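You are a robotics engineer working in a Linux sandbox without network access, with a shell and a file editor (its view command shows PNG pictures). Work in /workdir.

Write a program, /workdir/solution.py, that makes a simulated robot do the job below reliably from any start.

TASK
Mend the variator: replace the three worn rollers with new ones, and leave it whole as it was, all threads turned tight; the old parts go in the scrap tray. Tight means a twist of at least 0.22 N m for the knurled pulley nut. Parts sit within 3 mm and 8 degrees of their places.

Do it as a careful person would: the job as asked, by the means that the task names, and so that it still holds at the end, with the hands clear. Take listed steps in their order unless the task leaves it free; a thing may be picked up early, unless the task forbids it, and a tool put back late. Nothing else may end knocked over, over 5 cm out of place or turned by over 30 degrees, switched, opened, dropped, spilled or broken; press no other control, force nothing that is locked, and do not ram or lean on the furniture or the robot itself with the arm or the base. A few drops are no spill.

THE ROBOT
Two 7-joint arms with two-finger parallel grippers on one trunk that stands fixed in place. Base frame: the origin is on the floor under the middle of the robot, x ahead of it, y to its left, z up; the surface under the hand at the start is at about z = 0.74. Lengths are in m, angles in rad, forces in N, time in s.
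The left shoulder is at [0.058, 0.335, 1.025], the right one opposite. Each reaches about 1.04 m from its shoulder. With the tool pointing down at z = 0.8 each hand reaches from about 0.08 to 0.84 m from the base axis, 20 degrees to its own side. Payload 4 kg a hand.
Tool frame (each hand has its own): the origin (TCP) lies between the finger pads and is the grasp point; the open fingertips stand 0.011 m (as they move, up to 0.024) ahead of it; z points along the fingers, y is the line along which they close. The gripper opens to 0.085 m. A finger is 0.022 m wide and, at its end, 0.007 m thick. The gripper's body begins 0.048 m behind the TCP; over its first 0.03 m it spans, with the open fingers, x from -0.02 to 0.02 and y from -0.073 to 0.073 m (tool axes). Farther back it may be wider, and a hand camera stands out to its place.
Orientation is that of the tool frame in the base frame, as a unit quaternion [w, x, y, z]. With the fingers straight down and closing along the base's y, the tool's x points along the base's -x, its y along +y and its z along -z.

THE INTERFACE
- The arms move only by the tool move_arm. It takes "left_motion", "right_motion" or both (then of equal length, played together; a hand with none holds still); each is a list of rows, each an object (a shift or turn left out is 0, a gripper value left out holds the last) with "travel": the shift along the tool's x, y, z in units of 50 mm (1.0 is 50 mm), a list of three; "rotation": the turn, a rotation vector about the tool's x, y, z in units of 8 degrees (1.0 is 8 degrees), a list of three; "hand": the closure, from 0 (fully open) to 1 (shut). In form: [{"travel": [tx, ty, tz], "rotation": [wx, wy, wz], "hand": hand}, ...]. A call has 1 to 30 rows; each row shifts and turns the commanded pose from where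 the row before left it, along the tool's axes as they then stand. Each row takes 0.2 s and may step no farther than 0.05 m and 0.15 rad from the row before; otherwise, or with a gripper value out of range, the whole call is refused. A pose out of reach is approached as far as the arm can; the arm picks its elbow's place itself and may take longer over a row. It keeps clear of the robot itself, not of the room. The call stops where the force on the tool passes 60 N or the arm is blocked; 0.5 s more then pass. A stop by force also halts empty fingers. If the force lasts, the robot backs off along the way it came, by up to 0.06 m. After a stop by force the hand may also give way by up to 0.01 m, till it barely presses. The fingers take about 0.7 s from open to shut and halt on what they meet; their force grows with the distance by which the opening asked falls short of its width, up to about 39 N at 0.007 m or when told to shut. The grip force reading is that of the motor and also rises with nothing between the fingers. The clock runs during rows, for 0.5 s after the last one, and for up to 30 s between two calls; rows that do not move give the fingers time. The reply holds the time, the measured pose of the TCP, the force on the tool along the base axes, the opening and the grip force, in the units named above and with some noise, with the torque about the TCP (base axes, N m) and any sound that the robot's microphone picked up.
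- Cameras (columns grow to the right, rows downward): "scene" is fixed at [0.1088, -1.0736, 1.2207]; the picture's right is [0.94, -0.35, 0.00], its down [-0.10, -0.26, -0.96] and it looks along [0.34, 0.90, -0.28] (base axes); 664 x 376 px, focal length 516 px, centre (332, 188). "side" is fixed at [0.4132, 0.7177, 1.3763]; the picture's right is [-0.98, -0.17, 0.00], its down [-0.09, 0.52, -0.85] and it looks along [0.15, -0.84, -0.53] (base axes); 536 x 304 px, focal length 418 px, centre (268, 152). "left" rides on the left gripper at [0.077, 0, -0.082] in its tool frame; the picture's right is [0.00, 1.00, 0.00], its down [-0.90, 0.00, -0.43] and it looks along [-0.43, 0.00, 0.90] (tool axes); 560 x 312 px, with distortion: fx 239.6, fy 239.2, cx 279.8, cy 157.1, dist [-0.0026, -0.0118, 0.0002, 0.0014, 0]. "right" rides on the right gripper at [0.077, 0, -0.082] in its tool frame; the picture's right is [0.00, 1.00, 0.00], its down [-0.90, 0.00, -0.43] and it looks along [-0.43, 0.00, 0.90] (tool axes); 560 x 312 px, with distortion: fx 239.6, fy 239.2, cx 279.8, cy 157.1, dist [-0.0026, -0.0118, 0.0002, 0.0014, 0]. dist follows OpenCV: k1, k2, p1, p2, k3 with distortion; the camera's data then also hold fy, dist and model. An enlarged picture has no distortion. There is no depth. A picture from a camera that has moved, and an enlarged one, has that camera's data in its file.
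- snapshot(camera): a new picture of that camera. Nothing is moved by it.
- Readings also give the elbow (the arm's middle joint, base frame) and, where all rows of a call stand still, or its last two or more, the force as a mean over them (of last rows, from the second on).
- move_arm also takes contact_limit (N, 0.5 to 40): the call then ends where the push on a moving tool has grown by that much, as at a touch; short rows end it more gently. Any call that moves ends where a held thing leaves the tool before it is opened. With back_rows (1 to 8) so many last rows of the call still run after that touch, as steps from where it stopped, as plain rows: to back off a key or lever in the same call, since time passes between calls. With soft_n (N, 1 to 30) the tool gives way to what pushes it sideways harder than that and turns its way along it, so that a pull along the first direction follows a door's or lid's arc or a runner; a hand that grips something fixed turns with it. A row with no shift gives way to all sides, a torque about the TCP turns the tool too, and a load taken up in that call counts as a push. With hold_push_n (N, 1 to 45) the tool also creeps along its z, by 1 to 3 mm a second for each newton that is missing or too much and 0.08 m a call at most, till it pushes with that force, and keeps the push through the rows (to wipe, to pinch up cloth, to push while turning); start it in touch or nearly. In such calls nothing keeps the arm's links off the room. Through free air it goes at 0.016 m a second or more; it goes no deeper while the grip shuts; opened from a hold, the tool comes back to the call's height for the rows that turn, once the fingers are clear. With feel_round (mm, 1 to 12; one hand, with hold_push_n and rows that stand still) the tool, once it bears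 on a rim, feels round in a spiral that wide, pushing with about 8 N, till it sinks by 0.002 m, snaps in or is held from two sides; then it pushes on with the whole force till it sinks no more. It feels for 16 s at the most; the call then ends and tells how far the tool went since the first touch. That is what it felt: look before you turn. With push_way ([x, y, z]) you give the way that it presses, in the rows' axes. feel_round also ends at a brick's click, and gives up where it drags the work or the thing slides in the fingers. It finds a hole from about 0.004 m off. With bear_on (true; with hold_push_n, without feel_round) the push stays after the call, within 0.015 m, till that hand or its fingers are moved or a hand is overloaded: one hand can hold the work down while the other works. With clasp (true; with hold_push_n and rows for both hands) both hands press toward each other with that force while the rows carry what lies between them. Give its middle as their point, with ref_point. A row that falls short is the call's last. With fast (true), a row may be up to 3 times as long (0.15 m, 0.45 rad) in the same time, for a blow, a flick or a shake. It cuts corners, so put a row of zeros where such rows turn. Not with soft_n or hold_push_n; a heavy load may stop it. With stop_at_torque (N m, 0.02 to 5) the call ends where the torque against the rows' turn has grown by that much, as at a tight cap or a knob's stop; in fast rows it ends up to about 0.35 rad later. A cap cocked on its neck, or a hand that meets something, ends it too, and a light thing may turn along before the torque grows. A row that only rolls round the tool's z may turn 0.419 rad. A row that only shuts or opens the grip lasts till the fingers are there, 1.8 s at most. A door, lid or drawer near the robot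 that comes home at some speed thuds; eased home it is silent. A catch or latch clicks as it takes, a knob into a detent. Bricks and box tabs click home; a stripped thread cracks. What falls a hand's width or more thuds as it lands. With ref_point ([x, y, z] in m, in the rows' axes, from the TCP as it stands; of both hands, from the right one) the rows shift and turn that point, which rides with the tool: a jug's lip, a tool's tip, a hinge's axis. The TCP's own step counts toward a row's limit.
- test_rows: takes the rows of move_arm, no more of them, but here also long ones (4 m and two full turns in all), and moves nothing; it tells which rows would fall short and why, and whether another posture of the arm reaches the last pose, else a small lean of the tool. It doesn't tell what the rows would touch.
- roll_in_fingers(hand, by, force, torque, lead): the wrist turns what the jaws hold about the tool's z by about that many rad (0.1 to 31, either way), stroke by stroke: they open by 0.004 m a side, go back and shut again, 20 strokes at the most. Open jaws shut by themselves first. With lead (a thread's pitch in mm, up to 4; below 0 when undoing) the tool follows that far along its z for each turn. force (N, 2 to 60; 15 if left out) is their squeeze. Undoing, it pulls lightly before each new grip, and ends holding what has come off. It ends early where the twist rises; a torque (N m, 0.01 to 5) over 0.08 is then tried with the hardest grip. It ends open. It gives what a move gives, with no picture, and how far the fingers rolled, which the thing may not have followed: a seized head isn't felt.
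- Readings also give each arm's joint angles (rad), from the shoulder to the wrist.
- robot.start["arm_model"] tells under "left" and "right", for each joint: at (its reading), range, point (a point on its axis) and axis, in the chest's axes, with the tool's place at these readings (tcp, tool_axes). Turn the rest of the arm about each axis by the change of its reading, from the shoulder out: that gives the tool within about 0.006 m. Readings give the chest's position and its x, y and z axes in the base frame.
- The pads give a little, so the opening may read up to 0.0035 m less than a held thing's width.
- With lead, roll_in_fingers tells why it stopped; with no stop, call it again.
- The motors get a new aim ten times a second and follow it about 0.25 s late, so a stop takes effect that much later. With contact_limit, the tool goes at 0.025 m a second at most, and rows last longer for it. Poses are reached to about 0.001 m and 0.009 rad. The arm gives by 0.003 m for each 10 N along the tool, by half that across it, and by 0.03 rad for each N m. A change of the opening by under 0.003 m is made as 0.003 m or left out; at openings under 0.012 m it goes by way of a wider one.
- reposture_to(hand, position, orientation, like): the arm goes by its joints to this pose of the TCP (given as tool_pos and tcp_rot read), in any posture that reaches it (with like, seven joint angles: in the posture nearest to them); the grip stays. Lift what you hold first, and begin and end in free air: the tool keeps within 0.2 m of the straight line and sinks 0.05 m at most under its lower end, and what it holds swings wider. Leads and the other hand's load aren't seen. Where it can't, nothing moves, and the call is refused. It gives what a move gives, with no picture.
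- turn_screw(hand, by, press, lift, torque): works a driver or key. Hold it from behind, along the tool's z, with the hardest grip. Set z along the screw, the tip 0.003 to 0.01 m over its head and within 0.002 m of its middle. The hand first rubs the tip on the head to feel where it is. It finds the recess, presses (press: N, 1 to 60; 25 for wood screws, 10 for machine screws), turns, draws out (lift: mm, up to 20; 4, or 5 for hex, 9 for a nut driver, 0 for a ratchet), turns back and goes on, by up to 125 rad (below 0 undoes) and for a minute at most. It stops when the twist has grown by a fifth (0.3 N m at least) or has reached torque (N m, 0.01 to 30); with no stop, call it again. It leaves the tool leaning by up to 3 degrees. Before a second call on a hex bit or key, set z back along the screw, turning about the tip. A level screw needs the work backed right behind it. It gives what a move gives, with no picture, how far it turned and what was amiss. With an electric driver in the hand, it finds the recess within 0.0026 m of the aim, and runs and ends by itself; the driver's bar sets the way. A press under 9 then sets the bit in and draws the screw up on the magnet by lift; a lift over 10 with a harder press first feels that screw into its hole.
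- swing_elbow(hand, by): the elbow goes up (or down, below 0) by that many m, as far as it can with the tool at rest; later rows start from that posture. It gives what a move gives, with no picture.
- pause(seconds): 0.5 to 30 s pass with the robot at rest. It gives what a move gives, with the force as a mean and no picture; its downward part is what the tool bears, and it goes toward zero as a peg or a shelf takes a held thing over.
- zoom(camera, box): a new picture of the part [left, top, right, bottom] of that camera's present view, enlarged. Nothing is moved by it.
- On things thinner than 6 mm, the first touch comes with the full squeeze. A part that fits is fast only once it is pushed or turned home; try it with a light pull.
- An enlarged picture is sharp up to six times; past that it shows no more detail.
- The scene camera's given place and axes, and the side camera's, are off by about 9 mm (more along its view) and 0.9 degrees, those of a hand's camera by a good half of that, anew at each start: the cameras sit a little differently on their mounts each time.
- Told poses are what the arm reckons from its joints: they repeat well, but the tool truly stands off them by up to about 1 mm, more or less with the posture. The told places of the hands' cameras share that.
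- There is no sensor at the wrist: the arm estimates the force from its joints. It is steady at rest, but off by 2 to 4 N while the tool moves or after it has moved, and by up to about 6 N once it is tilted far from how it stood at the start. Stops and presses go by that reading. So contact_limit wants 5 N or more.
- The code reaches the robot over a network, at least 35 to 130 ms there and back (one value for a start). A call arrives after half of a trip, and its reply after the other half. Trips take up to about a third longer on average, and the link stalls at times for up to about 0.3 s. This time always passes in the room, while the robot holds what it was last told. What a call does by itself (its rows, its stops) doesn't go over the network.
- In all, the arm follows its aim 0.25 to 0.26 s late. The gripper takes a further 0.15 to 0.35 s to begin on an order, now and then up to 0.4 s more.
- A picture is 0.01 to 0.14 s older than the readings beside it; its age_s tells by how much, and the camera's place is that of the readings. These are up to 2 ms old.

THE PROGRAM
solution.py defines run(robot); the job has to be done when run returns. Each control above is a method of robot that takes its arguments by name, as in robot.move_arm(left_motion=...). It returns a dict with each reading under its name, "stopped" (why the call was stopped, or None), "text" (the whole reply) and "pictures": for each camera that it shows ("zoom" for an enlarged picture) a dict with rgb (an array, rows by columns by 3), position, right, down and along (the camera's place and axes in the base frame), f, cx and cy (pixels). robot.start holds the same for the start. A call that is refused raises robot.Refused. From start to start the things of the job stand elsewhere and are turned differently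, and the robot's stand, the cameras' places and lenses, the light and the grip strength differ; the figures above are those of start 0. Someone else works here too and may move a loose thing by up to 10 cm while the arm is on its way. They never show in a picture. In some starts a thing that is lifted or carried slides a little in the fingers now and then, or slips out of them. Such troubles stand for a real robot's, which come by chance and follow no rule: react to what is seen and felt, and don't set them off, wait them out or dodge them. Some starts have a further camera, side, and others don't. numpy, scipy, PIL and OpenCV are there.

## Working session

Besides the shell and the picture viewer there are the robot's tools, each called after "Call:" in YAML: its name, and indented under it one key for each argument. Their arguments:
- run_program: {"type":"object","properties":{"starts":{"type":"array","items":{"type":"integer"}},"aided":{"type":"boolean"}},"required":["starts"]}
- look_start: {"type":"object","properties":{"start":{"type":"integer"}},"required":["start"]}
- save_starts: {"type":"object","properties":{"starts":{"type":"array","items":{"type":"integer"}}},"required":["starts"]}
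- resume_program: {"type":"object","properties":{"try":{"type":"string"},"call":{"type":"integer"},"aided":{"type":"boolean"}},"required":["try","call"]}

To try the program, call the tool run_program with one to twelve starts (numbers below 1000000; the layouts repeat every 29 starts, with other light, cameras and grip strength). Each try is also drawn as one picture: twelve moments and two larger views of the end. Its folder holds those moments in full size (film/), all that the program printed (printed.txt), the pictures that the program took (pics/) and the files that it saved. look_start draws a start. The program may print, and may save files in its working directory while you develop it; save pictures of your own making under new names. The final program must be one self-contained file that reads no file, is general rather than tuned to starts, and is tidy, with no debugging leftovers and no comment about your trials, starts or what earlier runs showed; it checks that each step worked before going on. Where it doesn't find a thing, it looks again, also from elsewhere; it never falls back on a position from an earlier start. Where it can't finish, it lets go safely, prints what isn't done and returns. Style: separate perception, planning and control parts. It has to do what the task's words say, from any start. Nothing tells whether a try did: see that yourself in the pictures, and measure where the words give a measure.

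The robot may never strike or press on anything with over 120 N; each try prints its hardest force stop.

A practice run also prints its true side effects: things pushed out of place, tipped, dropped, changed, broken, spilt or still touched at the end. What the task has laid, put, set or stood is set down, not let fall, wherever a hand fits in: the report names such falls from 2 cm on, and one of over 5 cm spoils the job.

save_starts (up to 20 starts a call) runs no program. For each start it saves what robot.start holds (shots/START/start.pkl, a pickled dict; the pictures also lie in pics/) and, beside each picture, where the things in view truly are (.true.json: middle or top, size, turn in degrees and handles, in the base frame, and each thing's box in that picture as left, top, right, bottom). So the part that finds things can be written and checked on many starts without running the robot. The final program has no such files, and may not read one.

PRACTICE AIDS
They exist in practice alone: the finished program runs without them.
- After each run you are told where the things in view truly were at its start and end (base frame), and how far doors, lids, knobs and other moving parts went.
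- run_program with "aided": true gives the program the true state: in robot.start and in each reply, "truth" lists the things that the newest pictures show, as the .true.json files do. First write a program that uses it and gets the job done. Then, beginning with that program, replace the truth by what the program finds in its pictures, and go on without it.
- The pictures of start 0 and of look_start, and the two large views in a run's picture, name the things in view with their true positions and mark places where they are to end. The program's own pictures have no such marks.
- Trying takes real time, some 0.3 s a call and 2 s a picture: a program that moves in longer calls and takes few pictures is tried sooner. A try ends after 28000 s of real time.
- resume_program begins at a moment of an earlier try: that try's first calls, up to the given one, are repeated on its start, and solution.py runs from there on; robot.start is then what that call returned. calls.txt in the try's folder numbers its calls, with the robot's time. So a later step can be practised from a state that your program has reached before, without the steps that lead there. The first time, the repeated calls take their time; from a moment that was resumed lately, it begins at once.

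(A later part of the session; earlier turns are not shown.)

```bash
cd /workdir && sed -n 401,760p src/b_percep.py
```

```text
def fit_drum(sightings, kind, point, bench_z):
    """The pose of a roller or the nut near the point, or None: on the bench, else level, else any way up."""
    solid = PART_SOLIDS[kind][0]
    corners, fits = solid.corners() - solid.pose.p, []
    for rise, lean in ((0, 0), (0.02, 0), (0.02, 0.5)):
        starts = [lying([*point[:2], max(bench_z + solid.half[0], point[2] * (rise > 0))], yaw)
                  for yaw in np.arange(4) * np.pi / 4]
        starts.append(Pose([*point[:2], max(bench_z + solid.half[2], point[2] * (rise > 0))]))
        fits.append(min((fit_silhouette(sightings, corners, pose, [0.05, 0.05, rise, lean, lean, pose.tilt])
                         for pose in starts), key=lambda fit: fit[1]))
    least = min(misfit for _, misfit in fits)
    pose = next(pose for pose, misfit in fits if misfit < least + 0.00025)
    return Pose(pose.p, pose.R @ rotation([np.pi * (pose.R[2, 2] < 0), 0, 0])) @ solid.pose.inverse() \
        if least < 0.0012 else None


def fit_tray(view, bench_z):
    """The tray's pose if the picture shows all of it, else None."""
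    for blob in blobs(ndimage.binary_closing(view.colour("tray"), iterations=2), 300):
        middle = view.on_level(blob.mean(0), bench_z + TRAY_TOP / 2)
        if middle is None or not 0.004 < len(blob) * view.pixel_size(middle) ** 2 < 0.02:
            continue
        pose, misfit = min((fit_silhouette([(view, blob)], TRAY_SOLID.corners(-0.001),
                                           Pose.upright([*middle[:2], bench_z], yaw), [0.05, 0.05, 0, 0, 0, 1])
                            for yaw in np.arange(4) * np.pi / 4), key=lambda fit: fit[1])
        if misfit < 0.003:
            return pose
    return None


def slot_contents(views, variator):
    """What each channel of the open variator holds: a kind of roller, or None."""
    contents = []
    for angle in SLOT_ANGLES:
        back = [[SLOT_AT + ROLLER_R * np.sin(a), y, SLOT_Z + ROLLER_R * np.cos(a)]
                for a in np.linspace(-0.7, 0.7, 7) for y in np.linspace(-0.005, 0.005, 5)]
        points = (variator @ Pose.upright([0, 0, 0], angle))(back)
        seen = sum(view.read(~view.hand, points).sum() for view in views)
        share = {kind: sum(view.read(view.colour(kind), points).sum() for view in views) / max(seen, 1)
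                 for kind in ("sound roller", "new roller", "worn roller")}
        kind = max(share, key=share.get)
        contents.append(kind if share[kind] > 0.5 else None)
    return contents


# ---- Any part: on the bench and in the fingers -----------------------------------------


def flat_yaws(kind):
    return np.radians(np.arange(-60, 60, 3)) if kind == "plate" else [0.0]


def match_plate(views, point, reach, heights):
    """The pose of the plate, however it leans, within reach of the point and at about these heights; or None."""
    leans = [rotation(lean * heading(angle)) for lean in np.arange(6) * 0.19
             for angle in np.linspace(0, 2 * np.pi, 1 + round(17 * lean), endpoint=False)]
    view, poses = views[0], []
    rough = [match_outline(view, PLATE_RINGS, Pose(point, lean), reach, depths=-heights)
             for lean in leans if lean[:, 2] @ unit(view.camera.p - point) > 0.5]
    for pose, _ in sorted(rough, key=lambda match: -match[1])[:10]:
        pose = fit_outline([view], PLATE_RINGS, pose, [0.01, 0.01, 0.01, 0.15, 0.15, 0])
        pose, _ = match_outline(view, PLATE_OUTLINE, pose, 0.003, flat_yaws("plate"))
        for seen_in in ([view], views):
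            pose = fit_outline(seen_in, PLATE_OUTLINE, pose, [0.005, 0.005, 0.005, 0.05, 0.05, 0.05])
        poses.append(pose)
    poses = [pose for pose in poses if pose.R[:, 2] @ unit(view.camera.p - pose.p) > 0.4]
    pose = max(poses, key=lambda p: agreement(views, PLATE_OUTLINE, p), default=None)
    return pose if pose and agreement(views, PLATE_OUTLINE, pose) > 0.55 else None


def spot_plate(view, mask, level):
    """The pose of the plate if it lies at about that level within the mask, else None."""
    for blob in blobs(ndimage.binary_opening(view.colour("plate") & mask, iterations=3), 40):
        point = view.on_level(blob.mean(0), level)
        if point is not None and 0.002 < len(blob) * view.pixel_size(point) ** 2 < 0.025:
            pose = match_plate([view], point, 0.05, np.array([0, 0.025]))
            if pose is not None:
                return pose
    return None


def spot_lump(views, kind, points, known):
    """The point round which all views show most of the kind's colour, beside the known solids; and how much."""
    shares = []
    for view in views:
        stuff = ndimage.binary_fill_holes(view.colour(kind))
        if kind == "worn roller":
            stuff = np.clip(-view.light / 0.7, 0, 1) * (view.colour("scrap") | (view.light < -1))
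        stuff = (stuff * ~view.cover(known, 0.001)).astype(np.float32)
        blur = 0.45 * SIZE[kind] / view.pixel_size(points.mean(0))
        shares.append(view.read(cv2.GaussianBlur(stuff, (0, 0), blur), points))
    share = np.prod(shares, axis=0) ** (1 / len(views))
    return points[np.argmax(share)], share.max()


def locate_flat(part, views):
    """The pose of the nut or the plate if it lies level near its last place, else None."""
    outline, poses = FLAT_OUTLINES[part.kind], []
    for view in views:
        pose, _ = match_outline(view, outline, Pose.upright(part.pose.p, part.pose.yaw), 0.02, flat_yaws(part.kind))
        pose = Pose.upright(view.on_level(view.project(pose.p), part.pose.p[2]), pose.yaw)
        poses.append(fit_outline(views, outline, pose, [0.003, 0.003, 0.002, 0, 0, 0.05 * (part.kind == "plate")]))
    pose = max(poses, key=lambda p: agreement(views, outline, p))
    return pose if agreement(views, outline, pose) > 0.7 else None


def locate(part, views, bench_z):
    """The pose of a loose part near its last place, or None."""
    pose = locate_flat(part, views) if part.kind in FLAT_OUTLINES else None
    if pose or part.kind == "plate":
        return pose or match_plate(views, part.pose.p, 0.025, np.linspace(-0.024, 0.024, 5))
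    sightings = [(view, silhouette(view, part)) for view in views]
    if any(pixels is None for _, pixels in sightings):
        return None
    return fit_drum(sightings, part.kind, part.middle, bench_z)


def locate_again(part, view):
    """The pose of a part that should not have moved, or None if it has."""
    spread = [0.002, 0.002, 0, 0, 0, 0.03 * (part.kind == "plate" or part.pose.tilt > 0.5)]
    if part.kind == "plate" or part.kind == "nut" and part.pose.tilt < 0.01:
        pose = fit_outline([view], FLAT_OUTLINES[part.kind], part.pose, spread)
        return pose if agreement([view], FLAT_OUTLINES[part.kind], pose) > 0.5 else None
    pixels = silhouette(view, part)
    if pixels is None:
        return None
    pose, misfit = fit_silhouette([(view, pixels)], PART_SOLIDS[part.kind][0].corners(), part.pose, spread)
    return pose if misfit < 0.0012 and apart(pose.p, part.pose.p) < 0.003 else None


def looks_free(view, ground, point, radius):
    """Whether the disc round the point is bench, or tray, as far as it is in sight. Deep shadow tells nothing."""
    points = point + np.array([r * radius * heading(a) for r in (0.3, 0.65, 1) for a in np.arange(24) * np.pi / 12])
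    other = ~view.hand & ~view.colour(ground) & (np.hypot(view.red, view.blue) > 0.075 + 0.1 * (view.light < -0.5))
    return view.read(other, points).sum() < 10


def turn_between(part, pose):
    return rotation_vector(pose.R @ part.pose.R.T)[2]


def locate_held(held, view):
    """The pose of a held part in the tool frame, or None. It can slide and swing only between the pads."""
    guess = view.tool @ held.pose
    if held.kind in FLAT_OUTLINES:
        outline, axes, poses = FLAT_OUTLINES[held.kind], view.tool.R, []
        yaws = np.linspace(-0.33, 0.33, 31) if held.kind == "plate" else [0.0]
        for swing in (0, -0.12, 0.12):
            start, _ = match_outline(view, outline, guess.nudged(np.array([0, 0, 0, 0, swing, 0]), axes), 0.008, yaws,
                                     np.linspace(-0.006, 0.006, 5))
            start = start.shifted(-axes[:, 1] * view.tool.local(start.p)[1])
            spread = [0.004, 0.0005, 0.004, 0.003, 0.03, 0.02 * (held.kind == "plate")]
            poses.append(fit_outline([view], outline, start, spread, axes=axes))
        pose = max(poses, key=lambda p: agreement([view], outline, p) - 0.3 * p.tilt)
        return view.tool.inverse() @ pose if agreement([view], outline, pose) > 0.5 else None
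    pixels = silhouette(view, Part(held.kind, guess))
    if pixels is None:
        return None
    pose, _ = fit_silhouette([(view, pixels)], ROLLER_SOLID.corners(), guess, [0.002, 0, 0.002, 0, 0, 0], view.tool.R,
                             np.array([[0.0, 1.0], [0.0, -1.0]]))
    return view.tool.inverse() @ pose


# ---- The scene: what the pictures so far have shown ------------------------------------

class Scene:
    """Where things are on the bench. Every wide view brings it up to date."""

    CELL = 0.004

    def __init__(self):
        self.bench_z = BENCH_Z
        self.variator = None
        self.fitted = ["plate", "nut"]
        self.channels = None
        self.tray = None
        self.leaflet = None
        self.parts = []
        self.shunned = []               # places where setting something down went wrong
        self.refuted = []               # places where a near look did not find what a wide one had
        x, y = np.meshgrid(np.arange(0.1, 1.1, self.CELL), np.arange(-0.8, 0.8, self.CELL), indexing="ij")
        self.cells = np.stack([x, y, np.full_like(x, BENCH_Z)], -1)
        self.bare = np.zeros(x.shape, bool)
        self.seen = np.zeros(x.shape, bool)
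        self.cradles = np.zeros(x.shape, bool)
        self.to_cradles = self.distance_map(self.cradles)

    def seat(self, kind):
        """Where the plate or the nut belongs."""
        return self.variator.shifted((BOSS_TOP if kind == "plate" else NUT_SEAT) * UP)

    def slot(self, index):
        """Where a roller belongs."""
        angle = self.variator.yaw + SLOT_ANGLES[index]
        return lying(self.variator.p + SLOT_AT * heading(angle) + SLOT_Z * UP, angle + np.pi / 2)

    def outline(self):
        return [OPEN_OUTLINE, COVERED_OUTLINE, WHOLE_OUTLINE][len(self.fitted)]

    def loose(self, kind):
        return [part for part in self.parts if part.kind == kind]

    def in_tray(self, point):
        return self.tray is not None and bool((abs(self.tray.local(point)[:2]) < TRAY_HALF).all())

    def perched(self, part):
        """Whether the part lies on the variator or leans on it."""
        return part.middle[2] > self.bench_z + 0.026 and apart(part.middle, self.variator.p) < RIM_R + SIZE[part.kind]

    def variator_solids(self):
        if self.variator is None:
            return []
        rollers = [ROLLER_SOLID.at(self.slot(i)) for i in range(6)
                   if not self.fitted and (self.channels is None or self.channels[i])]
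        return placed(VARIATOR_SOLIDS, self.variator) + rollers + [
            solid for kind in self.fitted for solid in Part(kind, self.seat(kind)).solids]

    def solids(self, but=None):
        return (self.variator_solids() + (placed(TRAY_WALLS, self.tray) if self.tray else [])
                + ([self.leaflet] if self.leaflet else [])
                + [solid for part in self.parts if part is not but for solid in part.solids])

    def distance_map(self, mask):
        """A function that gives the horizontal distance of points from the cells of the mask."""
        distance = ndimage.distance_transform_edt(~mask) * self.CELL if mask.any() else np.ones(mask.shape)

        def at(points):
            index = (np.atleast_2d(points)[:, :2] - self.cells[0, 0, :2]) / self.CELL
            return ndimage.map_coordinates(distance, index.T, order=1, mode="nearest")
        return at

    def unseen(self, point):
        """Whether some of the open bench round the point has not been in view."""
        cells = self.cells[~self.seen & (apart(self.cells, point) < 0.055)]
        for solid in self.variator_solids()[:1] + ([self.leaflet] if self.leaflet else []):
            cells = cells[solid.gap(cells) > 0.012]
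        return len(cells) * self.CELL ** 2 > 0.0006

    def note(self, view, missing):
        """Takes in a wide view. Parts that it does not know yet are looked for only if their kind is missing."""
        self.note_leaflet(view)
        self.tray = fit_tray(view, self.bench_z) or self.tray
        tall = self.variator_solids() + ([self.leaflet] if self.leaflet else [])
        open_view = ~view.hand & ~view.cover(tall, 0.002)
        self.note_bench(view, open_view)
        pose = spot_plate(view, open_view, self.bench_z) if "plate" in missing else None
        self.add("plate", [pose] if pose else [])
        for kind in ("new roller", "worn roller", "nut"):
            self.note_drums(view, open_view, kind, kind in missing)

    def add(self, kind, poses):
        self.parts += [Part(kind, pose) for pose in poses if sum(apart(pose.p, p) < 0.015 for p in self.refuted) < 2]

    def note_fallen(self, views, kind):
        """Looks for a lost part on top of the variator, where it may even have fallen into its place."""
        if kind == "plate":
            pose = match_plate(views, self.variator(BOSS_TOP * UP), 0.085, np.linspace(-0.045, 0.03, 6))
            if pose is not None and np.linalg.norm(pose.p - self.seat(kind).p) < 0.004:
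                self.fitted.append(kind)
            elif pose is not None:
                self.add(kind, [pose])
            return
        side = np.arange(-RIM_R, RIM_R, 0.0015)
        points = np.array(list(product(side, side, np.arange(0.06, 0.115 if kind == "nut" else 0.088, 0.002))))
        seated = [ROLLER_SOLID.at(self.slot(i)) for i, content in enumerate(self.channels or []) if content == kind]
        point, share = spot_lump(views, kind, self.variator(points[apart(points, [0, 0]) < RIM_R]), seated)
        if share > 0.3 and not self.note_in_place(views, kind, point):
            self.add(kind, [Pose(point - PART_SOLIDS[kind][0].pose.p)])

    def note_in_place(self, views, kind, point):
        """Notes it, and says so, if the nut or the roller seen at the point sits where it belongs."""
        if kind == "nut":
            pose = on_axis(views[0], kind, self.seat(kind))
            there = pose is not None and pose.p[2] < self.seat(kind).p[2] + THREAD_LENGTH + 0.002
            self.fitted += [kind] * bool(there)
            return there
        index = min(range(6), key=lambda i: apart(point, self.slot(i).p))
        part = Part(kind, self.slot(index))
        if self.channels[index] or apart(point, part.middle) > 0.005:
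            return False
        if kind == "worn roller" or all(fills(view, part) for view in views):
            self.channels[index] = kind
        return self.channels[index] == kind

    def note_bench(self, view, open_view):
        seen = view.read(open_view, self.cells) & self.steep(view, self.cells)
        self.bare[seen] = view.read(ndimage.binary_closing(view.colour("bench"), border_value=1), self.cells[seen])
        self.cradles[seen] = view.read(view.colour("cradle"), self.cells[seen] + 0.005 * UP)
        self.cradles = ndimage.binary_opening(self.cradles, np.ones((3, 3)))
        self.to_cradles = self.distance_map(self.cradles)
        self.seen |= seen

    def note_leaflet(self, view):
        """Finds the lower edge of the leaflet beyond the variator and takes it for a slanting wall."""
        if self.leaflet is not None:
            return
        paper, bench = view.colour("paper"), view.colour("bench")
        ahead, along = np.meshgrid(np.arange(0.09, 0.4, 0.002), np.arange(-0.35, 0.35, 0.005), indexing="ij")
        strips, best = np.stack([ahead, along, 0 * ahead], -1), 0.15
        for yaw in np.radians(np.arange(-30, 30.1, 1.5)):
            frame = Pose.upright(self.variator.p, yaw)
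            length = (view.read(bench, frame(strips))[:-4] & view.read(paper, frame(strips))[4:]).sum(1) * 0.005
            length = ndimage.uniform_filter1d(length, 3)
            if length.max() > best:
                best = length.max()
                edge = Pose(frame([ahead[np.argmax(length) + 2, 0], 0, 0]),
                            frame.R @ rotation([0, np.pi / 2 - LEAFLET_SLOPE, 0]))
                self.leaflet = Solid.box([0, -0.5, 0], [0.3, 0.5, 0.33]).at(edge)

    def note_drums(self, view, open_view, kind, missing):
        """Moves, adds and drops rollers of a kind, or the nut, as far as the view shows their places."""
        mask = view.colour(kind)
        if kind == "worn roller":
            in_tray = view.cover([TRAY_SOLID.at(self.tray)] if self.tray else [], -0.006)
            plates = view.cover([solid for part in self.loose("plate") for solid in part.solids], 0.004)
            mask = (mask | in_tray & view.colour("scrap")) & open_view & ~plates
        found = [point for blob in blobs(ndimage.binary_fill_holes(ndimage.binary_opening(mask)), 12)
                 for point in self.drums_in(view, blob, kind)]
        for part in self.loose(kind):
            distances = [apart(point, part.middle) for point in found]
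            in_view = view.read(open_view, part.points).all() and self.steep(view, part.middle)
            if distances and min(distances) < 0.016:
                point = found.pop(int(np.argmin(distances)))
                if min(distances) > 0.006 and in_view:
                    part.pose = part.pose.shifted(point - part.middle)
            elif in_view:
                self.parts.remove(part)
                missing = True
        if missing:
            self.add(kind, [Pose(point - PART_SOLIDS[kind][0].pose.p) for point in found if self.steep(view, point)])

    @staticmethod
    def steep(view, points):
        """Whether the camera looks down on the points steeply enough to place them."""
        sight = points - view.camera.p
        return apart(sight, [0, 0]) < -1.3 * sight[..., 2]

    def drums_in(self, view, blob, kind):
        """The middles of the rollers, or of the nut, that a patch of their colour can be."""
        level = self.bench_z + (NUT_TOP / 2 if kind == "nut" else ROLLER_R)
        point = view.on_level(blob.mean(0), level)
        if point is None or apart(view.on_level(blob.mean(0), self.bench_z + SLOT_Z), self.variator.p) < RIM_R:
            return []
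        scale = view.pixel_size(point)
        area = len(blob) * scale ** 3 / np.linalg.norm(point - view.camera.p) * view.f
        printed = self.leaflet is not None and self.leaflet.gap([point])[0] < 0
        if printed or not 1.2e-4 < area < 1.8e-3 or np.ptp(blob, axis=0).max() * scale > 0.08:
            return []
        if kind == "nut":
            return [point] * int(area > 2.5e-4)
        if kind == "worn roller" and not self.in_tray(point):
            ring = point + 0.026 * np.array([heading(a) for a in np.arange(24) * np.pi / 12])
            if view.read(view.colour("bench") | view.colour("tray") | view.colour("cradle"), ring).mean() < 0.55:
                return []
        along = np.linalg.svd(blob - blob.mean(0), full_matrices=False)[2][0]
        pieces = np.array_split(blob[np.argsort(blob @ along)], max(1, round(area / 4.9e-4)))
        return [view.on_level(piece.mean(0), level) for piece in pieces]
```

```bash
cd /workdir && cat src/c_plan.py src/d_control.py
```

```text
# ======================================================================================
# Planning: poses within reach and clear of everything, and the ways between them
# ======================================================================================

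MOST_STRETCH = 0.726        # from the shoulder to the wrist
TWIST_MARGIN = 0.8          # kept from the ends of the last joint
ROW_TURN = 0.13
HOVER = 0.045               # how far the tool stands back from a grasp to look at it
SIGHT = np.array([-np.sin(0.26), 0, np.cos(0.26)])      # from a hand's camera past its fingers, in tool axes
TILTS = np.radians([0, 8, 16, 24, 32, 42])
ENDS_HOLD = np.array([0.0, 1.0, 0.0])                   # the axis of a roller held by its ends, in tool axes
PLAYS = (0.012, 0.007)                                  # how much wider than a roller the fingers may come in
INWARD = 0.003                                          # how far the fingers keep off a channel's middle
TIP_ABOVE = {"nut": 0.003, "plate": 0.005}              # the fingertips over the underside of a gripped part
WIDTH = {"nut": 2 * NUT_R, "plate": 2 * HUB_R}


@dataclass
class Grasp:
    """Where the tool closes, how wide it comes in, and the width that it closes on."""
    tool: Pose
    opening: float
    width: float

    @property
    def hover(self):
        return self.tool.shifted(-HOVER * self.tool.R[:, 2])


def flat_grasp(part, yaw):
    """Takes the nut, or the plate by its hub, from above."""
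    width = WIDTH[part.kind]
    grip = Pose((TIP_ABOVE[part.kind] + fingertip(width)) * UP, attitude(yaw - part.pose.yaw))
    return Grasp(part.pose @ grip, width + 0.013, width)


def round_axis(axis, hold, spins):
    """Tool attitudes that put hold (in tool axes) along axis. A spin of zero gives the most upright one."""
    def frame(first, second):
        second = unit(second - first * (first @ second))
        return np.stack([first, second, np.cross(first, second)], 1)

    upright = frame(axis, np.array([1e-6, 0, -1])) @ frame(hold, UP).T
    return [rotation(axis * spin) @ upright for spin in spins]


def roller_grasp(centre, matrix, width, play, offset=0.0, past=0.001):
    """Takes a roller that lies offset along the tool's x, with the fingertips that far past its middle."""
    return Grasp(Pose(centre - matrix @ [offset, 0, fingertip(width) - past], matrix), width + play, width)


def stations(tool):
    """A pose as six numbers that can be blended: place, tilt and yaw."""
    tilt, yaw = tilt_and_yaw(tool.R)
    return np.array([*tool.p, *tilt[:2], yaw])


def blend(start, end, step):
    """The poses of the rows from one station to another."""
    change = end - start
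    count = max(np.linalg.norm(change[:3]) / step, (np.linalg.norm(change[3:5]) + abs(change[5])) / ROW_TURN)
    return [Pose(s[:3], rotation([*s[3:5], 0]) @ attitude(s[5]))
            for s in np.linspace(start, end, int(count) + 2)[1:]]


def line(start, goal, step):
    """The poses of the rows straight to a goal, turning the short way."""
    start, end = stations(start), stations(goal)
    end[5] = start[5] + wrapped(end[5] - start[5])
    return blend(start, end, step)


class Reach:
    """What one arm can reach with its elbow up."""

    def __init__(self, model, chest):
        self.shoulder, elbow, wrist, tcp = chest([*(model["point"][i] for i in (1, 3, 5)), model["tcp"]])
        self.upper, self.fore, self.hand = np.linalg.norm([elbow - self.shoulder, wrist - elbow, tcp - wrist], axis=1)

    def azimuth(self, point):
        return bearing(point - self.shoulder)

    def to_wrist(self, tool):
        return tool([0, 0, -self.hand]) - self.shoulder

    def limbs(self, tool):
        """The directions of the upper arm and the forearm."""
        wrist = self.to_wrist(tool)
        length, way = np.linalg.norm(wrist), unit(wrist)
        along = (self.upper ** 2 - self.fore ** 2 + length ** 2) / (2 * length)
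        elbow = along * way + np.sqrt(max(self.upper ** 2 - along ** 2, 1e-6)) * unit(UP - way * way[2])
        return unit(elbow), unit(wrist - elbow)

    def twist(self, tool):
        """The roll of the last joint, from 0 to 2 pi between its ends."""
        return bearing(-self.limbs(tool)[1] @ tool.R) % (2 * np.pi)

    def allows(self, tool):
        if not 0.3 < np.linalg.norm(self.to_wrist(tool)) < MOST_STRETCH:
            return False
        upper, fore = self.limbs(tool)
        bend = np.cross(fore, tool.R[:, 2])
        return (fore @ tool.R[:, 2] > -0.35 and bend @ unit(np.cross(upper, fore)) > 0.2
                and abs(self.twist(tool) - np.pi) < np.pi - TWIST_MARGIN)

    def tilted(self, tool, angle):
        """The tool turned about its TCP to point away from the shoulder."""
        return Pose(tool.p, rotation(angle * heading(self.azimuth(tool.p) - np.pi / 2)) @ tool.R)

    def raised(self, tool, height):
        """The tool lifted to the height, and tilted as far as it takes to stay in reach."""
        tool = Pose([*tool.p[:2], max(height, tool.p[2])], tool.R)
        for _ in range(30):
            if np.linalg.norm(self.to_wrist(tool)) < MOST_STRETCH + 0.002:
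                break
            tool = self.tilted(tool, 0.02)
        return tool

    def facing(self, point, twist=np.pi):
        """The yaw that gives a hanging tool this twist at the point."""
        return self.azimuth(point) + twist


class Planner:
    """Chooses poses and routes for one arm in the scene."""

    def __init__(self, scene, reach, eye):
        self.scene, self.reach, self.eye = scene, reach, eye

    def gap(self, points, but=None):
        """How near the points come to anything that stands on the bench."""
        scene = self.scene
        over_cradles = np.hypot(scene.to_cradles(points), np.maximum(points[:, 2] - scene.bench_z - CRADLE_TOP, 0))
        gaps = [0.05, over_cradles.min()]
        for solid in scene.solids(but):
            near = points[(abs(points - solid.pose.p) < np.linalg.norm(solid.half) + 0.05).all(1)]
            gaps.append(solid.gap(near).min(initial=1.0))
        return min(gaps)

    def room(self, poses, opening, held=None, but=None, over_bench=0.0):
        """How near the hand and its load come to anything. The bench counts as that much higher, more for the body."""
        shape = hand_points(round(opening, 3))
        shape = np.vstack([shape, held.points]) if held else shape
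        points = np.vstack([pose(shape) for pose in poses])
        lowest = (points[:, 2] - np.tile(0.008 * (shape[:, 2] < -0.02), len(poses))).min()
        return min(self.gap(points, but), lowest - self.scene.bench_z - over_bench)

    def route(self, tool, twist, goal, opening, held, step):
        """The rows' poses up, across and down to the goal, as low as is safe."""
        swing = self.reach.twist(goal) - twist + wrapped(self.reach.azimuth(goal.p) - self.reach.azimuth(tool.p))
        at_ends = min(0.006, self.room([tool, goal], opening, held) - 0.001)
        for height in self.scene.bench_z + np.arange(0.05, 0.33, 0.015):
            corners = [stations(p) for p in (tool, self.reach.raised(tool, height), self.reach.raised(goal, height), goal)]
            for before, corner, turn in zip(corners, corners[1:], (0, swing, 0)):
                corner[5] = before[5] + turn + wrapped(corner[5] - before[5] - turn)
            legs = list(zip(corners, corners[1:]))
            if (self.room(blend(*legs[1], 0.015), opening, held, over_bench=0.022) > 0.011
                    and self.room(blend(*legs[0], 0.015) + blend(*legs[2], 0.015), opening, held) > at_ends):
                rows = [blend(*leg, step) for leg in legs if abs(leg[1] - leg[0]).max() > 1e-4]
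                return [pose for leg in rows for pose in leg + leg[-1:]]
        raise Trouble("there is no clear way for the hand")

    # ---- Where to look from

    def viewpoints(self, point, distance, twists, opening, held=None, tilts=TILTS, depth=0.035):
        """For each twist in turn, the least tilted pose from which the camera sees to that depth round the point."""
        for twist in twists:
            for tilt in tilts:
                matrix = self.reach.tilted(Pose(point, attitude(self.reach.facing(point, twist))), tilt).R
                tool = Pose(point - matrix @ (self.eye.mount.p + distance * SIGHT), matrix)
                ray = point + np.outer(np.linspace(depth, distance, 20), -matrix @ SIGHT)
                if (self.reach.allows(tool) and self.room([tool], opening, held, over_bench=0.025) > 0.02
                        and self.gap(ray) > 0.012):
                    yield tool
                    break

    def viewpoint(self, point, distance, twist, opening, held=None, depth=0.035):
        """The pose that sees the point with the twist nearest to the given one, or None."""
        twists = sorted(np.linspace(1, 2 * np.pi - 1, 11), key=lambda t: abs(t - twist))
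        return next(self.viewpoints(point, distance, twists, opening, held, depth=depth), None)

    # ---- Where to grip

    def slot_grasp(self, slot):
        """Holds a roller in its channel, a little inward, where the fingers clear the posts."""
        outward = unit((slot.p - self.scene.variator.p) * [1, 1, 0])
        for lean in np.radians([0, 2, 4, 6, 8]):
            grasps = [roller_grasp(slot.p, matrix, 2 * ROLLER_HALF, 0.005, INWARD * np.sign(matrix[:, 0] @ outward))
                      for sign in (1, -1) for matrix in round_axis(sign * slot.R[:, 2], ENDS_HOLD, (lean, -lean))]
            grasps = [grasp for grasp in grasps if self.reach.allows(grasp.tool) and self.reach.allows(grasp.hover)]
            if grasps:
                return min(grasps, key=lambda grasp: abs(self.reach.twist(grasp.tool) - np.pi))
        raise Trouble("a channel is out of reach")

    def best_grasp(self, part, grasps, least_room):
        """The grasp that is upright and has room, if there is one."""
        best, lowest = None, np.inf
        for grasp in sorted(grasps, key=lambda grasp: grasp.tool.tilt):
            cost = grasp.tool.tilt
            if (cost < lowest and grasp.tool.R[2, 2] < -0.65
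                    and self.reach.allows(grasp.tool) and self.reach.allows(grasp.hover)):
                room = self.room(line(grasp.hover, grasp.tool, 0.016), grasp.opening, but=part)
                cost += 60 * max(0.0, 0.008 - room) + 0.05 * abs(self.reach.twist(grasp.tool) - np.pi)
                if room > least_room and cost < lowest:
                    best, lowest = grasp, cost
        return best

    def ends_grasp(self, roller, offset=0.0):
        """Takes a lying roller by its ends, as it must be held to go into a channel."""
        grasps = [roller_grasp(roller.pose.p, matrix, 2 * ROLLER_HALF, play, offset)
                  for sign, play in product((1, -1), PLAYS)
                  for matrix in round_axis(sign * roller.pose.R[:, 2], ENDS_HOLD, np.radians(np.arange(-35, 36, 5)))]
        return self.best_grasp(roller, grasps, 0.003)

    def side_grasp(self, roller):
        """Takes a roller across. One that stands is taken at a slant, so that it can be laid down."""
        standing = roller.pose.tilt < 0.5
        slants = np.radians([-45, 45] if standing else np.arange(-40, 41, 8))
        spins = np.radians(np.arange(0, 360, 15) if standing else np.arange(-16, 17, 8))
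        grasps = [roller_grasp(roller.pose.p + 0.002 * standing * UP, matrix, 2 * ROLLER_R, play,
                               past=0.004 - 0.005 * abs(np.sin(slant)))
                  for sign, slant, play in product((1, -1), slants, PLAYS)
                  for matrix in round_axis(sign * roller.pose.R[:, 2], rotation([0, -slant, 0])[:, 0], spins)]
        return self.best_grasp(roller, grasps, 0.0015)

    def rim_grasp(self, nut):
        """Takes a nut that stands on its rim across, at a slant, so that it can be laid flat."""
        grasps = [roller_grasp(nut.middle, matrix, 2 * NUT_R, play, past=0.003)
                  for sign, slant, play in product((1, -1), np.radians([-40, 40]), PLAYS)
                  for matrix in round_axis(sign * nut.pose.R[:, 2], rotation([0, -slant, 0])[:, 0],
                                           np.radians(np.arange(-16, 17, 8)))]
        return self.best_grasp(nut, grasps, 0.0015)

    def top_grasp(self, part, pitch=0.0):
        """Takes the nut, or the plate by its hub, along its axis or pitched from it."""
        tips = Pose(fingertip(WIDTH[part.kind]) * UP)
        lean = tips @ Pose(-0.011 * np.sin(abs(pitch)) * UP, rotation([0, pitch, 0])) @ tips.inverse()
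        grasps = [flat_grasp(part, yaw) for yaw in np.arange(24) * np.pi / 12]
        return self.best_grasp(part, [Grasp(g.tool @ lean, g.opening, g.width) for g in grasps], 0.001)

    def pinch(self, roller):
        """Takes a roller whose turn is not known, as deep as there is room."""
        for past in (0.003, 0.001, -0.001, -0.003):
            grasps = [roller_grasp(roller.pose.p, attitude(yaw), 0.022, play, past=past)
                      for yaw, play in product(np.arange(24) * np.pi / 12, PLAYS)]
            grasp = self.best_grasp(roller, grasps, 0.0)
            if grasp:
                return grasp
        raise Trouble(f"a {roller.kind} cannot be gripped")

    def any_grasp(self, part):
        """The most upright grasp that lifts the part at all."""
        if part.kind in WIDTH:
            grasps = [self.top_grasp(part, pitch) for pitch in np.linspace(-0.45, 0.45, 7)]
            grasps += [self.rim_grasp(part)] if part.kind == "nut" else []
        else:
            grasps = [self.ends_grasp(part), self.side_grasp(part)]
        return min(filter(None, grasps), key=lambda grasp: grasp.tool.tilt, default=None)

    # ---- Where to put down

    def resting(self, held, point, tool, opening):
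        """Tool poses that rest the held part on the point, the most upright and least turned first."""
        if held.kind in WIDTH:
            flat = rotation((tool @ held.pose).yaw * UP) @ held.pose.R.T
            tilt = tilt_and_yaw(flat)[0]
            matrices = [rotation(turn * UP) @ rotation(-tilt * share) @ flat for turn in np.arange(12) * np.pi / 6
                        for share in ((0, 0.3, 0.6) if held.pose.tilt > 0.3 else (0,))]
        else:
            matrices = [matrix for yaw in np.arange(16) * np.pi / 8
                        for matrix in round_axis(heading(yaw), held.pose.R[:, 2], np.radians(np.arange(-28, 29, 7)))]
        shape = np.vstack([held.points, *(pad.corners(0.001) for pad in finger_solids(opening)[1::6])])
        poses = [Pose([*(point - matrix @ held.middle)[:2], point[2] - (shape @ matrix[2]).min()], matrix)
                 for matrix in matrices]
        poses = [pose for pose in poses if self.reach.allows(pose) and self.reach.allows(pose.shifted(0.03 * UP))]
        return sorted(poses, key=lambda pose: pose.tilt + 0.04 * abs(self.reach.twist(pose) - self.reach.twist(tool))
                      + 0.06 * abs(self.reach.twist(pose) - np.pi) + 1.5 * (pose @ held.pose).tilt * (held.kind in WIDTH))

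    def free_spot(self, held, tool, opening, taker):
        """The tool pose that sets the held part down on bare bench, where the taker's arm can pick it up."""
        scene = self.scene
        radius = PLATE_R if held.kind == "plate" else NUT_R
        points = scene.cells[::4, ::4].reshape(-1, 3) * [1, 1, 0] + scene.bench_z * UP
        free = scene.distance_map(~scene.bare)(points) - radius
        points, free = points[free > 0.012], free[free > 0.012]
        for solid in scene.solids():
            free = np.minimum(free, solid.gap(points + 0.01 * UP) - radius - 0.015)
        for point in scene.shunned:
            free = np.minimum(free, apart(points, point) - radius - 0.02)
        stretch = apart(points, taker.shoulder)
        cost = (apart(points, scene.variator.p) + 0.3 * apart(points, tool.p) + 6 * np.maximum(0.045 - free, 0)
                + 3 * np.maximum(abs(stretch - 0.56) - 0.08, 0))
        for index in np.argsort(cost)[:400]:
            if free[index] > 0 and abs(stretch[index] - 0.55) < 0.14:
                for pose in self.resting(held, points[index], tool, opening)[:12]:
                    if self.room([pose], opening, over_bench=-0.002) > 0.002:
                        return pose
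        raise Trouble(f"there is no free spot for the {held.kind}")

    def tray_spot(self, held, tool, opening):
        """The tool pose that lays the held roller in the tray, clear of its walls and of the others."""
        tray, best, lowest = self.scene.tray, None, np.inf
        for x, y in product(np.linspace(-0.042, 0.042, 7), np.linspace(-0.02, 0.02, 3)):
            point = tray([x, y, TRAY_FLOOR])
            for pose in self.resting(held, point, tool, opening)[:8]:
                if pose.tilt < lowest:
                    room = self.room(line(pose.shifted(0.03 * UP), pose, 0.016), opening, held)
                    cost = (pose.tilt + 150 * max(0.0, 0.004 - room) + 0.5 * apart(point, tool.p)
                            + sum(apart(point, place) < 0.02 for place in self.scene.shunned))
                    if room > 0.001 and cost < lowest:
                        best, lowest = pose, cost
        if best is None:
            raise Trouble("the tray is out of reach")
        return best
# ======================================================================================
# Control: moving, gripping and looking with one hand
# ======================================================================================

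BRISK, LADEN, CAREFUL, CREEP = 0.04, 0.025, 0.008, 0.0015       # lengths of a row
TOUCH = 7.0
USUAL_POSTURE = [0.0, 0.35, -0.4, 1.45, 0.15, 1.45]              # all joints but the last


def row(shift=(0, 0, 0), turn=(0, 0, 0)):
    """A row for move_arm, from metres and radians in tool axes."""
    return {"travel": np.divide(shift, 0.05).tolist(), "rotation": np.divide(turn, np.radians(8)).tolist()}


class Hand:
    """One arm with its gripper and its camera. held is the part in the fingers, placed in the tool frame."""

    def __init__(self, robot, side, scene):
        self.robot, self.side, self.readings = robot, side, robot.start
        model = robot.start["arm_model"][side]
        self.roll_sense = np.sign(np.dot(model["axis"][6], model["tool_axes"][2]))
        self.eye = Eye(robot.start["pictures"][side], self.told)
        self.reach = Reach(model, Pose(robot.start["chest position"], np.array(robot.start["chest axes"]).T))
        self.plan = Planner(scene, self.reach, self.eye)
        self.held = None
        self.held_width = 0.0
        self.lost_at = None

    @property
    def told(self):
        w, x, y, z = self.readings[self.side + "_tcp_rot"]
        return Pose(self.readings[self.side + "_tool_pos"], Rotation.from_quat([x, y, z, w]).as_matrix())

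    @property
    def tool(self):
        return self.told @ self.eye.fingers

    @property
    def opening(self):
        return self.readings[self.side + "_grip_width"]

    @property
    def joints(self):
        return self.readings[self.side + "_joint angles"]

    @property
    def twist(self):
        return np.pi - self.roll_sense * self.joints[6]

    def send(self, rows, **options):
        """One call to the arm. Gives the reason if it was stopped."""
        self.readings = self.robot.move_arm(**{self.side + "_motion": rows}, **options)
        stopped = self.readings["stopped"]
        if self.held and stopped:
            self.readings = self.robot.pause(seconds=0.5)
        if self.held and self.opening < self.held_width - 0.006:
            kind, self.held, self.lost_at = self.held.kind, None, self.tool.p
            raise Trouble(f"the {kind} slipped out of the fingers")
        return stopped

    def play(self, poses, **options):
        """Runs through the poses. Tells whether a touch that was asked for ended the move."""
        for first in range(0, len(poses), 30):
            chunk = poses[first:first + 30]
            for _ in range(2):
                told = [self.told] + [pose @ self.eye.fingers.inverse() for pose in chunk]
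                steps = [before.inverse() @ pose for before, pose in zip(told, told[1:])]
                stopped = self.send([row(step.p, rotation_vector(step.R)) for step in steps], **options)
                miss = self.tool.inverse() @ chunk[-1]
                if "contact_limit" in options and (stopped or np.linalg.norm(miss.p) > 0.005):
                    return True
                there = np.linalg.norm(miss.p) < 0.005 and np.linalg.norm(rotation_vector(miss.R)) < 0.02
                if stopped or there or np.linalg.norm(miss.p) > 0.02:
                    break
                chunk = line(self.tool, chunk[-1], CAREFUL)
            if stopped or not there:
                raise Trouble(f"the {self.side} arm did not get there ({stopped or 'out of reach'})")
        return False

    def travel(self, goal):
        """Goes to the goal over everything that is in the way."""
        self.play(self.plan.route(self.tool, self.twist, goal, self.opening, self.held, LADEN if self.held else BRISK))

    def straighten(self):
        """Brings the arm into its usual posture, with the elbow up, if it has left it."""
        if abs(self.joints[0]) > 1.6 or abs(self.twist - self.reach.twist(self.tool)) > 0.5:
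            self.slide(self.reach.raised(self.tool, BENCH_Z + 0.28), BRISK)
            self.readings = self.robot.reposture_to(
                hand=self.side, position=self.told.p.tolist(), orientation=self.readings[self.side + "_tcp_rot"],
                like=[*USUAL_POSTURE, self.joints[6]])

    def slide(self, goal, step=CAREFUL):
        self.play(line(self.tool, goal, step) + [goal])

    def back_off(self, distance=HOVER):
        self.slide(self.tool.shifted(-distance * self.tool.R[:, 2]))

    def arrive(self, goal, within=0.0005):
        """Comes down on the goal exactly. The joints stick, so a correction takes a new run-up."""
        behind = goal.shifted(-0.006 * goal.R[:, 2])
        for _ in range(2):
            self.play(line(self.tool, behind, CAREFUL) + [behind] + line(behind, goal, 0.003))
            if np.linalg.norm(goal.local(self.tool.p)[:2]) < within:
                break

    def touch(self, goal, step=CREEP):
        """Creeps toward the goal till it is there or bears on something. A first stop is tried once more."""
        way = unit(goal.p - self.tool.p)
        for _ in range(4):
            before = self.tool
            rest = before.shifted(way * ((goal.p - before.p) @ way))
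            if not self.play(line(before, rest, step), contact_limit=TOUCH):
                return False
            if np.linalg.norm(self.tool.p - before.p) < 0.001:
                break
        return True

    def feel_in(self):
        """Presses the held part on the edge that it has landed on, and circles till it sinks."""
        self.send([row()] * 3, hold_push_n=8, feel_round=4)

    def pull(self):
        """Pulls lightly and steadily on the held part. Tells whether it gives."""
        before = self.tool
        self.send([row()] * 8, hold_push_n=6, push_way=[0, 0, -1])
        return before.local(self.tool.p)[2] < -0.004

    def press_and_turn(self, angle):
        self.send([row(turn=np.sign(angle) * 0.01 * UP)] * round(abs(angle) / 0.01), hold_push_n=6, soft_n=5)

    def open(self, opening):
        self.held = None
        if abs(opening - self.opening) > 0.001:
            self.send([{"hand": max(0.0, 1 - opening / FULL_OPENING)}, {}])

    def let_go(self):
        """Lowers the held part onto whatever is below, and leaves it there."""
        self.touch(Pose([*self.tool.p[:2], BENCH_Z], self.tool.R), 0.004)
        self.open(self.opening + 0.009)
        self.back_off()

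    def close_in(self, grasp, part):
        """Goes down round the part and grips it."""
        self.arrive(grasp.tool @ Pose(-0.025 * UP))
        self.touch(grasp.tool, 0.003)
        if np.linalg.norm(self.tool.p - grasp.tool.p) > 0.003:
            raise Trouble(f"the fingers met something over the {part.kind}")
        self.grip(part, grasp.width)

    def grip(self, part, width):
        """Shuts the fingers on the part, which must have that width."""
        self.send([{"hand": 1.0}, {}, {}])
        if abs(self.opening - width) > 0.005:
            self.open(width + 0.006)
            raise Trouble(f"the fingers missed the {part.kind}")
        self.held, self.held_width = Part(part.kind, self.tool.inverse() @ part.pose), self.opening

    def spin(self, angle, torque):
        """Turns the nut on its thread with the fingers. Gives the reason if it ended early."""
        self.readings = self.robot.roll_in_fingers(hand=self.side, by=angle, force=25, torque=torque,
                                                   lead=float(np.sign(angle) * THREAD_PITCH * 1000))
        return self.readings["stopped"] or ""

    def look(self, point=None, radius=None, at_load=False):
        """A view of everything, or an enlarged one of the ball round a point."""
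        box = [0, 0, *self.eye.size.tolist()] if point is None else self.eye.box_round(self.tool, point, radius)
        self.readings = {**self.readings, **self.robot.zoom(camera=self.side, box=box)}
        view = View(self.readings["pictures"]["zoom"], self.eye, self.told.p, self.opening)
        if self.held and not at_load:
            view.hand |= view.cover(placed(self.held.solids, view.tool), 0.004)
        return view
```

```bash
cd /workdir && sed -n 1,300p src/e_job.py
```

```text
# ======================================================================================
# The job
# ======================================================================================

LOOSENING_TORQUE, RUNNING_TORQUE, TIGHTENING_TORQUE = 1.0, 0.2, 0.4
LOOK_DISTANCE, SURVEY_DISTANCE = 0.19, 0.34
COUNTS = {"plate": 1, "nut": 1, "new roller": 3, "worn roller": 3}
MOST_FAILURES, MOST_STEPS = 8, 150

PLATE_SWEEPS = (0.02, 0.03, 0.05, 0.07, 0.09)                     # past the posts, till the slides find them
ROLLER_NUDGES = (0, 0.0008, -0.0008, 0.0016, -0.0016)             # across a channel, till the roller finds it


class Job:
    """The steps of the repair. One hand, the nearer, does the work; the other fetches what is out of its reach."""

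    def __init__(self, robot):
        self.robot = robot
        self.scene = Scene()
        self.hands = [Hand(robot, side, self.scene) for side in ("left", "right")]
        self.hand, self.helper = self.hands
        self.surveyed = self.channels_checked = self.tray_checked = self.tight = False
        self.misfit = None              # the held part, if it has to be set down and gripped anew
        self.nut_seat_z = None
        self.last_trouble_at = None

    # ---- What to do next

    @property
    def renewed(self):
        return self.scene.channels is not None and self.scene.channels.count("new roller") == 3

    def missing(self):
        """The kinds of which a part is not accounted for."""
        scene = self.scene
        known = ([part.kind for part in scene.parts + [hand.held for hand in self.hands] if part]
                 + scene.fitted + (scene.channels or ["worn roller"] * 3))
        return [kind for kind, count in COUNTS.items() if known.count(kind) < count]

    def next_step(self):
        """The step that the state of things calls for, with its arguments; None when the job is done."""
        scene, hand = self.scene, self.hand
        strays = [part for part in scene.parts
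                  if scene.perched(part) or part.kind == "worn roller" and not scene.in_tray(part.pose.p)]
        if not hand.eye.calibrated:
            return self.find_variator,
        if self.helper.held:
            return self.put_aside, self.helper
        if hand.held:
            return self.step_with(hand.held)
        if not self.surveyed:
            return self.survey,
        if self.missing():
            return self.find_missing,
        if strays:
            return self.take_stray, strays[0]
        if not scene.fitted and not self.channels_checked:
            return self.look_in_channels,
        if not self.renewed:
            if scene.fitted:
                return (self.take_off_nut if "nut" in scene.fitted else self.take_off_plate),
            if "worn roller" in scene.channels:
                return self.take_out_roller, scene.channels.index("worn roller")
            return self.take_new_roller, scene.channels.index(None)
        for kind in ("plate", "nut"):
            if kind not in scene.fitted:
                return self.take_flat, scene.loose(kind)[0]
        if not self.tight:
            return self.tighten_nut,
        return None if self.tray_checked else (self.look_in_tray,)

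    def step_with(self, held):
        scene = self.scene
        if held.kind == "worn roller":
            return self.put_in_tray,
        if held is not self.misfit:
            if held.kind == "new roller" and not scene.fitted and None in scene.channels:
                return self.seat_roller, scene.channels.index(None)
            if held.kind == "plate" and self.renewed:
                return self.seat_plate,
            if held.kind == "nut" and self.renewed and scene.fitted:
                return self.start_nut,
        return self.put_aside, self.hand

    def run(self):
        """Works till the job is done or the same step keeps failing. Gives what went wrong, if it is not done."""
        failures = Counter()
        for _ in range(MOST_STEPS):
            step = self.next_step()
            if step is None:
                return None
            try:
                step[0](*step[1:])
            except (Trouble, self.robot.Refused) as trouble:
                failures[step[0]] += 1
                if failures[step[0]] >= MOST_FAILURES:
                    return str(trouble)
                self.recover()
        return "the work does not come to an end"

    def recover(self):
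        """After a step went wrong: gets the hands clear, and doubts what may have changed."""
        for hand in self.hands:
            with suppress(Trouble, self.robot.Refused):
                if hand.lost_at is not None:
                    self.last_trouble_at, hand.lost_at, self.channels_checked = hand.lost_at, None, False
                if hand.plan.room([hand.tool], hand.opening, hand.held) < 0.015:
                    hand.back_off()
                if not hand.held:
                    hand.open(max(hand.opening, 0.03))
                    hand.straighten()
                if hand is self.helper and not hand.held:
                    self.rest(hand)

    def withdraw(self):
        """Sets down whatever is still held and takes both hands away."""
        for hand in self.hands:
            with suppress(Trouble, self.robot.Refused):
                if hand.held:
                    self.put_aside(hand)
            with suppress(Trouble, self.robot.Refused):
                if hand.held:
                    hand.let_go()
            with suppress(Trouble, self.robot.Refused):
                self.rest(hand)

    def undone(self):
        """What is left of the job, in words."""
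        scene = self.scene
        scrapped = sum(scene.in_tray(part.pose.p) for part in scene.loose("worn roller"))
        return [words for words, done in (("the new rollers are not all in", self.renewed),
                                          ("the worn rollers are not all in the tray", scrapped >= 3),
                                          ("the ramp plate is off", "plate" in scene.fitted),
                                          ("the nut is not tight", self.tight)) if not done]

    # ---- Finding things

    def find_variator(self):
        scene = self.scene
        for hand in self.hands:
            hand.straighten()
        for shift in ([0, 0, 0], [0.1, 0, 0], [0, 0.12, 0], [-0.15, 0, 0.03]):
            sightings = []
            for hand, sign in zip(self.hands, (1, -1)):
                if any(shift):
                    hand.slide(hand.reach.raised(hand.tool.shifted(np.multiply(shift, [1, sign, 1])), 0), BRISK)
                view = hand.look()
                sightings.append((*spot_variator(view), view))
            scene.variator, score, view = max(sightings, key=lambda sighting: sighting[1])
            if score > 0.3:
                scene.note_leaflet(view)
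                self.hand, self.helper = sorted(self.hands, key=lambda h: apart(h.reach.shoulder, scene.variator.p))
                self.rest(self.helper)
                scene.variator = self.calibrate(self.hand)
                return
        raise Trouble("the variator is not in sight")

    def rest(self, hand):
        """Takes a hand up and out of the way, to its own side."""
        side = np.sign(hand.reach.shoulder[1])
        point = hand.reach.shoulder + [0.4, side * 0.14, 0]
        if np.linalg.norm(hand.tool.p - point) > 0.02:
            hand.travel(Pose(point, attitude(hand.reach.facing(point, np.clip(hand.twist, 1.2, 2 * np.pi - 1.2)))))

    def calibrate(self, hand):
        """Looks at the variator from several sides to learn how the camera sits. Gives the variator's pose."""
        scene, views, sightings = self.scene, [], []
        guess, twists = scene.variator, np.linspace(1.1, 2 * np.pi - 1.1, 3)[::1 if hand.twist < np.pi else -1]
        hand.open(FULL_OPENING)
        for distance, stands, tilts in ((0.3, twists[:2], (0.35, 0.5, 0.7)), (LOOK_DISTANCE, twists[::-1], TILTS)):
            for pose in hand.plan.viewpoints(guess(BOSS_TOP * UP), distance, stands, hand.opening, None, tilts, 0.06):
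                hand.travel(pose)
                views.append(hand.look(guess(0.05 * UP), 0.105))
                sightings.append(sight_variator(views[-1], scene.outline(), guess))
                guess = Pose.upright([*sightings[-1].p[:2], BENCH_Z], sightings[-1].yaw)
        if len(views) < 3:
            raise Trouble("the variator cannot be seen from enough sides")
        pose, share = calibrate(views, scene.outline(), sightings)
        if share < 0.4:
            raise Trouble("the variator does not look as it should")
        hand.open(0.045)
        fingers = sight_fingers(hand.look(hand.tool([0, 0, 0.01]), 0.026))
        if fingers is None:
            raise Trouble("the camera does not show the fingertips")
        hand.eye.fingers, hand.eye.calibrated = fingers, True
        return pose

    def inspect(self, hand, point, distance=LOOK_DISTANCE):
        """Brings the camera over the point and notes what it shows."""
        pose = hand.plan.viewpoint(point, distance, hand.twist, hand.opening, hand.held)
        if pose is None:
            raise Trouble("a place cannot be looked at")
        hand.travel(pose)
        self.scene.note(hand.look(), self.missing())

    def search(self, near, found, thorough=0.0):
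        """Looks over the bench outward from a point, at least as far as thorough, till found() says so."""
        scene, hand = self.scene, self.hand
        scene.seen[:] = False
        x, y = np.meshgrid(np.arange(0.3, 0.86, 0.08), np.arange(-0.48, 0.5, 0.08))
        points = np.stack([x.ravel(), y.ravel(), np.full(x.size, scene.bench_z)], 1)
        for point in sorted(points, key=lambda p: apart(p, near)):
            if found() and apart(point, near) > thorough:
                break
            if (scene.unseen(point) and abs(point[1] - hand.reach.shoulder[1]) < 0.72
                    and hand.plan.viewpoint(point, SURVEY_DISTANCE, np.pi, hand.opening)):
                with suppress(Trouble):
                    self.inspect(hand, point, SURVEY_DISTANCE)
        return found()

    def survey(self):
        scene = self.scene
        scene.bench_z, scene.leaflet = scene.variator.p[2], None
        if not self.search(scene.variator.p, lambda: scene.tray and not self.missing(), 0.24):
            raise Trouble("the tray and three new rollers are not all in sight")
        self.surveyed = True

    def find_missing(self):
        """Searches the bench, and then the top of the variator."""
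        scene = self.scene
        if self.search(scene.variator.p if self.last_trouble_at is None else self.last_trouble_at,
                       lambda: not self.missing()):
            return
        kind = self.missing()[0]
        if len(scene.fitted) == (kind == "nut") and (kind in WIDTH or scene.channels):
            scene.note_fallen(self.two_views(self.hand, scene.variator(BOSS_TOP * UP), 0.06 + SIZE[kind], 0.07), kind)
        if kind in self.missing():
            scene.refuted.clear()
            raise Trouble(f"a {kind} cannot be found")

    def two_views(self, hand, point, radius, depth=0.035):
        """Enlarged views of a point from two sides."""
        views = []
        for _ in range(2):
            twist = hand.twist + len(views) * np.copysign(1.7, np.pi - hand.twist)
            pose = hand.plan.viewpoint(point, LOOK_DISTANCE, twist, hand.opening, hand.held, depth)
            if pose is None:
                raise Trouble("a place cannot be looked at")
            hand.travel(pose)
            views.append(hand.look(point, radius))
        return views

    def measure(self, hand, part):
        """Finds exactly how a loose part lies. One that is not found is forgotten."""
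        scene = self.scene
        self.last_trouble_at = part.pose.p
        hand.open(WIDTH.get(part.kind, 2 * ROLLER_HALF) + 0.013)
        with suppress(Trouble):
            self.inspect(hand, part.pose.p)
            if part in scene.parts:
                pose = locate(part, self.two_views(hand, part.pose.p, SIZE[part.kind] + 0.02), scene.bench_z)
                if pose is not None:
                    part.pose = pose
                    return
        self.forget(part)
        raise Trouble(f"the {part.kind} is not where it was")

    def forget(self, part):
        if part in self.scene.parts:
            self.scene.parts.remove(part)
            self.scene.refuted.append(part.pose.p)

    def sight_in(self, point, radius):
        """The variator's pose as the camera shows it from here: the arm's errors differ from place to place."""
        scene = self.scene
        view = self.hand.look(point, radius)
        pose = fit_outline([view], scene.outline(), scene.variator, [0.001, 0.001, 0, 0, 0, 0.002])
        if agreement([view], scene.outline(), pose) < 0.4:
            raise Trouble("the variator does not look as it should")
        return pose

    # ---- Taking and putting

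    def take(self, hand, part, grasp):
        """Picks a loose part up, after a last look from over it."""
        if part.kind == "nut" and part.pose.R[:, 2] @ grasp.tool.R[:, 2] > 0:
            part.pose = part.pose @ Pose(NUT_TOP * UP, FINGERS_DOWN)
        hand.open(grasp.opening)
        hand.travel(grasp.hover)
        pose = locate_again(part, hand.look(part.pose.p, SIZE[part.kind] + 0.012))
        if pose is None:
            raise Trouble(f"the {part.kind} has been moved")
        shift = Pose.upright(pose.p, turn_between(part, pose)) @ Pose(-part.pose.p)
        part.pose, tool = shift @ part.pose, shift @ grasp.tool
        hand.close_in(Grasp(tool, grasp.opening, grasp.width), part)
        self.scene.parts.remove(part)
        hand.slide(hand.tool.shifted(0.03 * UP))

    def fetch(self, part, proper_grasp):
        """Picks a part up with the grasp that its next step needs, or else in any way."""
        hand = self.hand
        if hand.plan.viewpoint(part.pose.p, LOOK_DISTANCE, np.pi, hand.opening):
            self.measure(hand, part)
            grasp = proper_grasp(part)
            if grasp:
                self.take(hand, part, grasp)
                return
        self.take_anyhow(part)

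    def take_anyhow(self, part):
```

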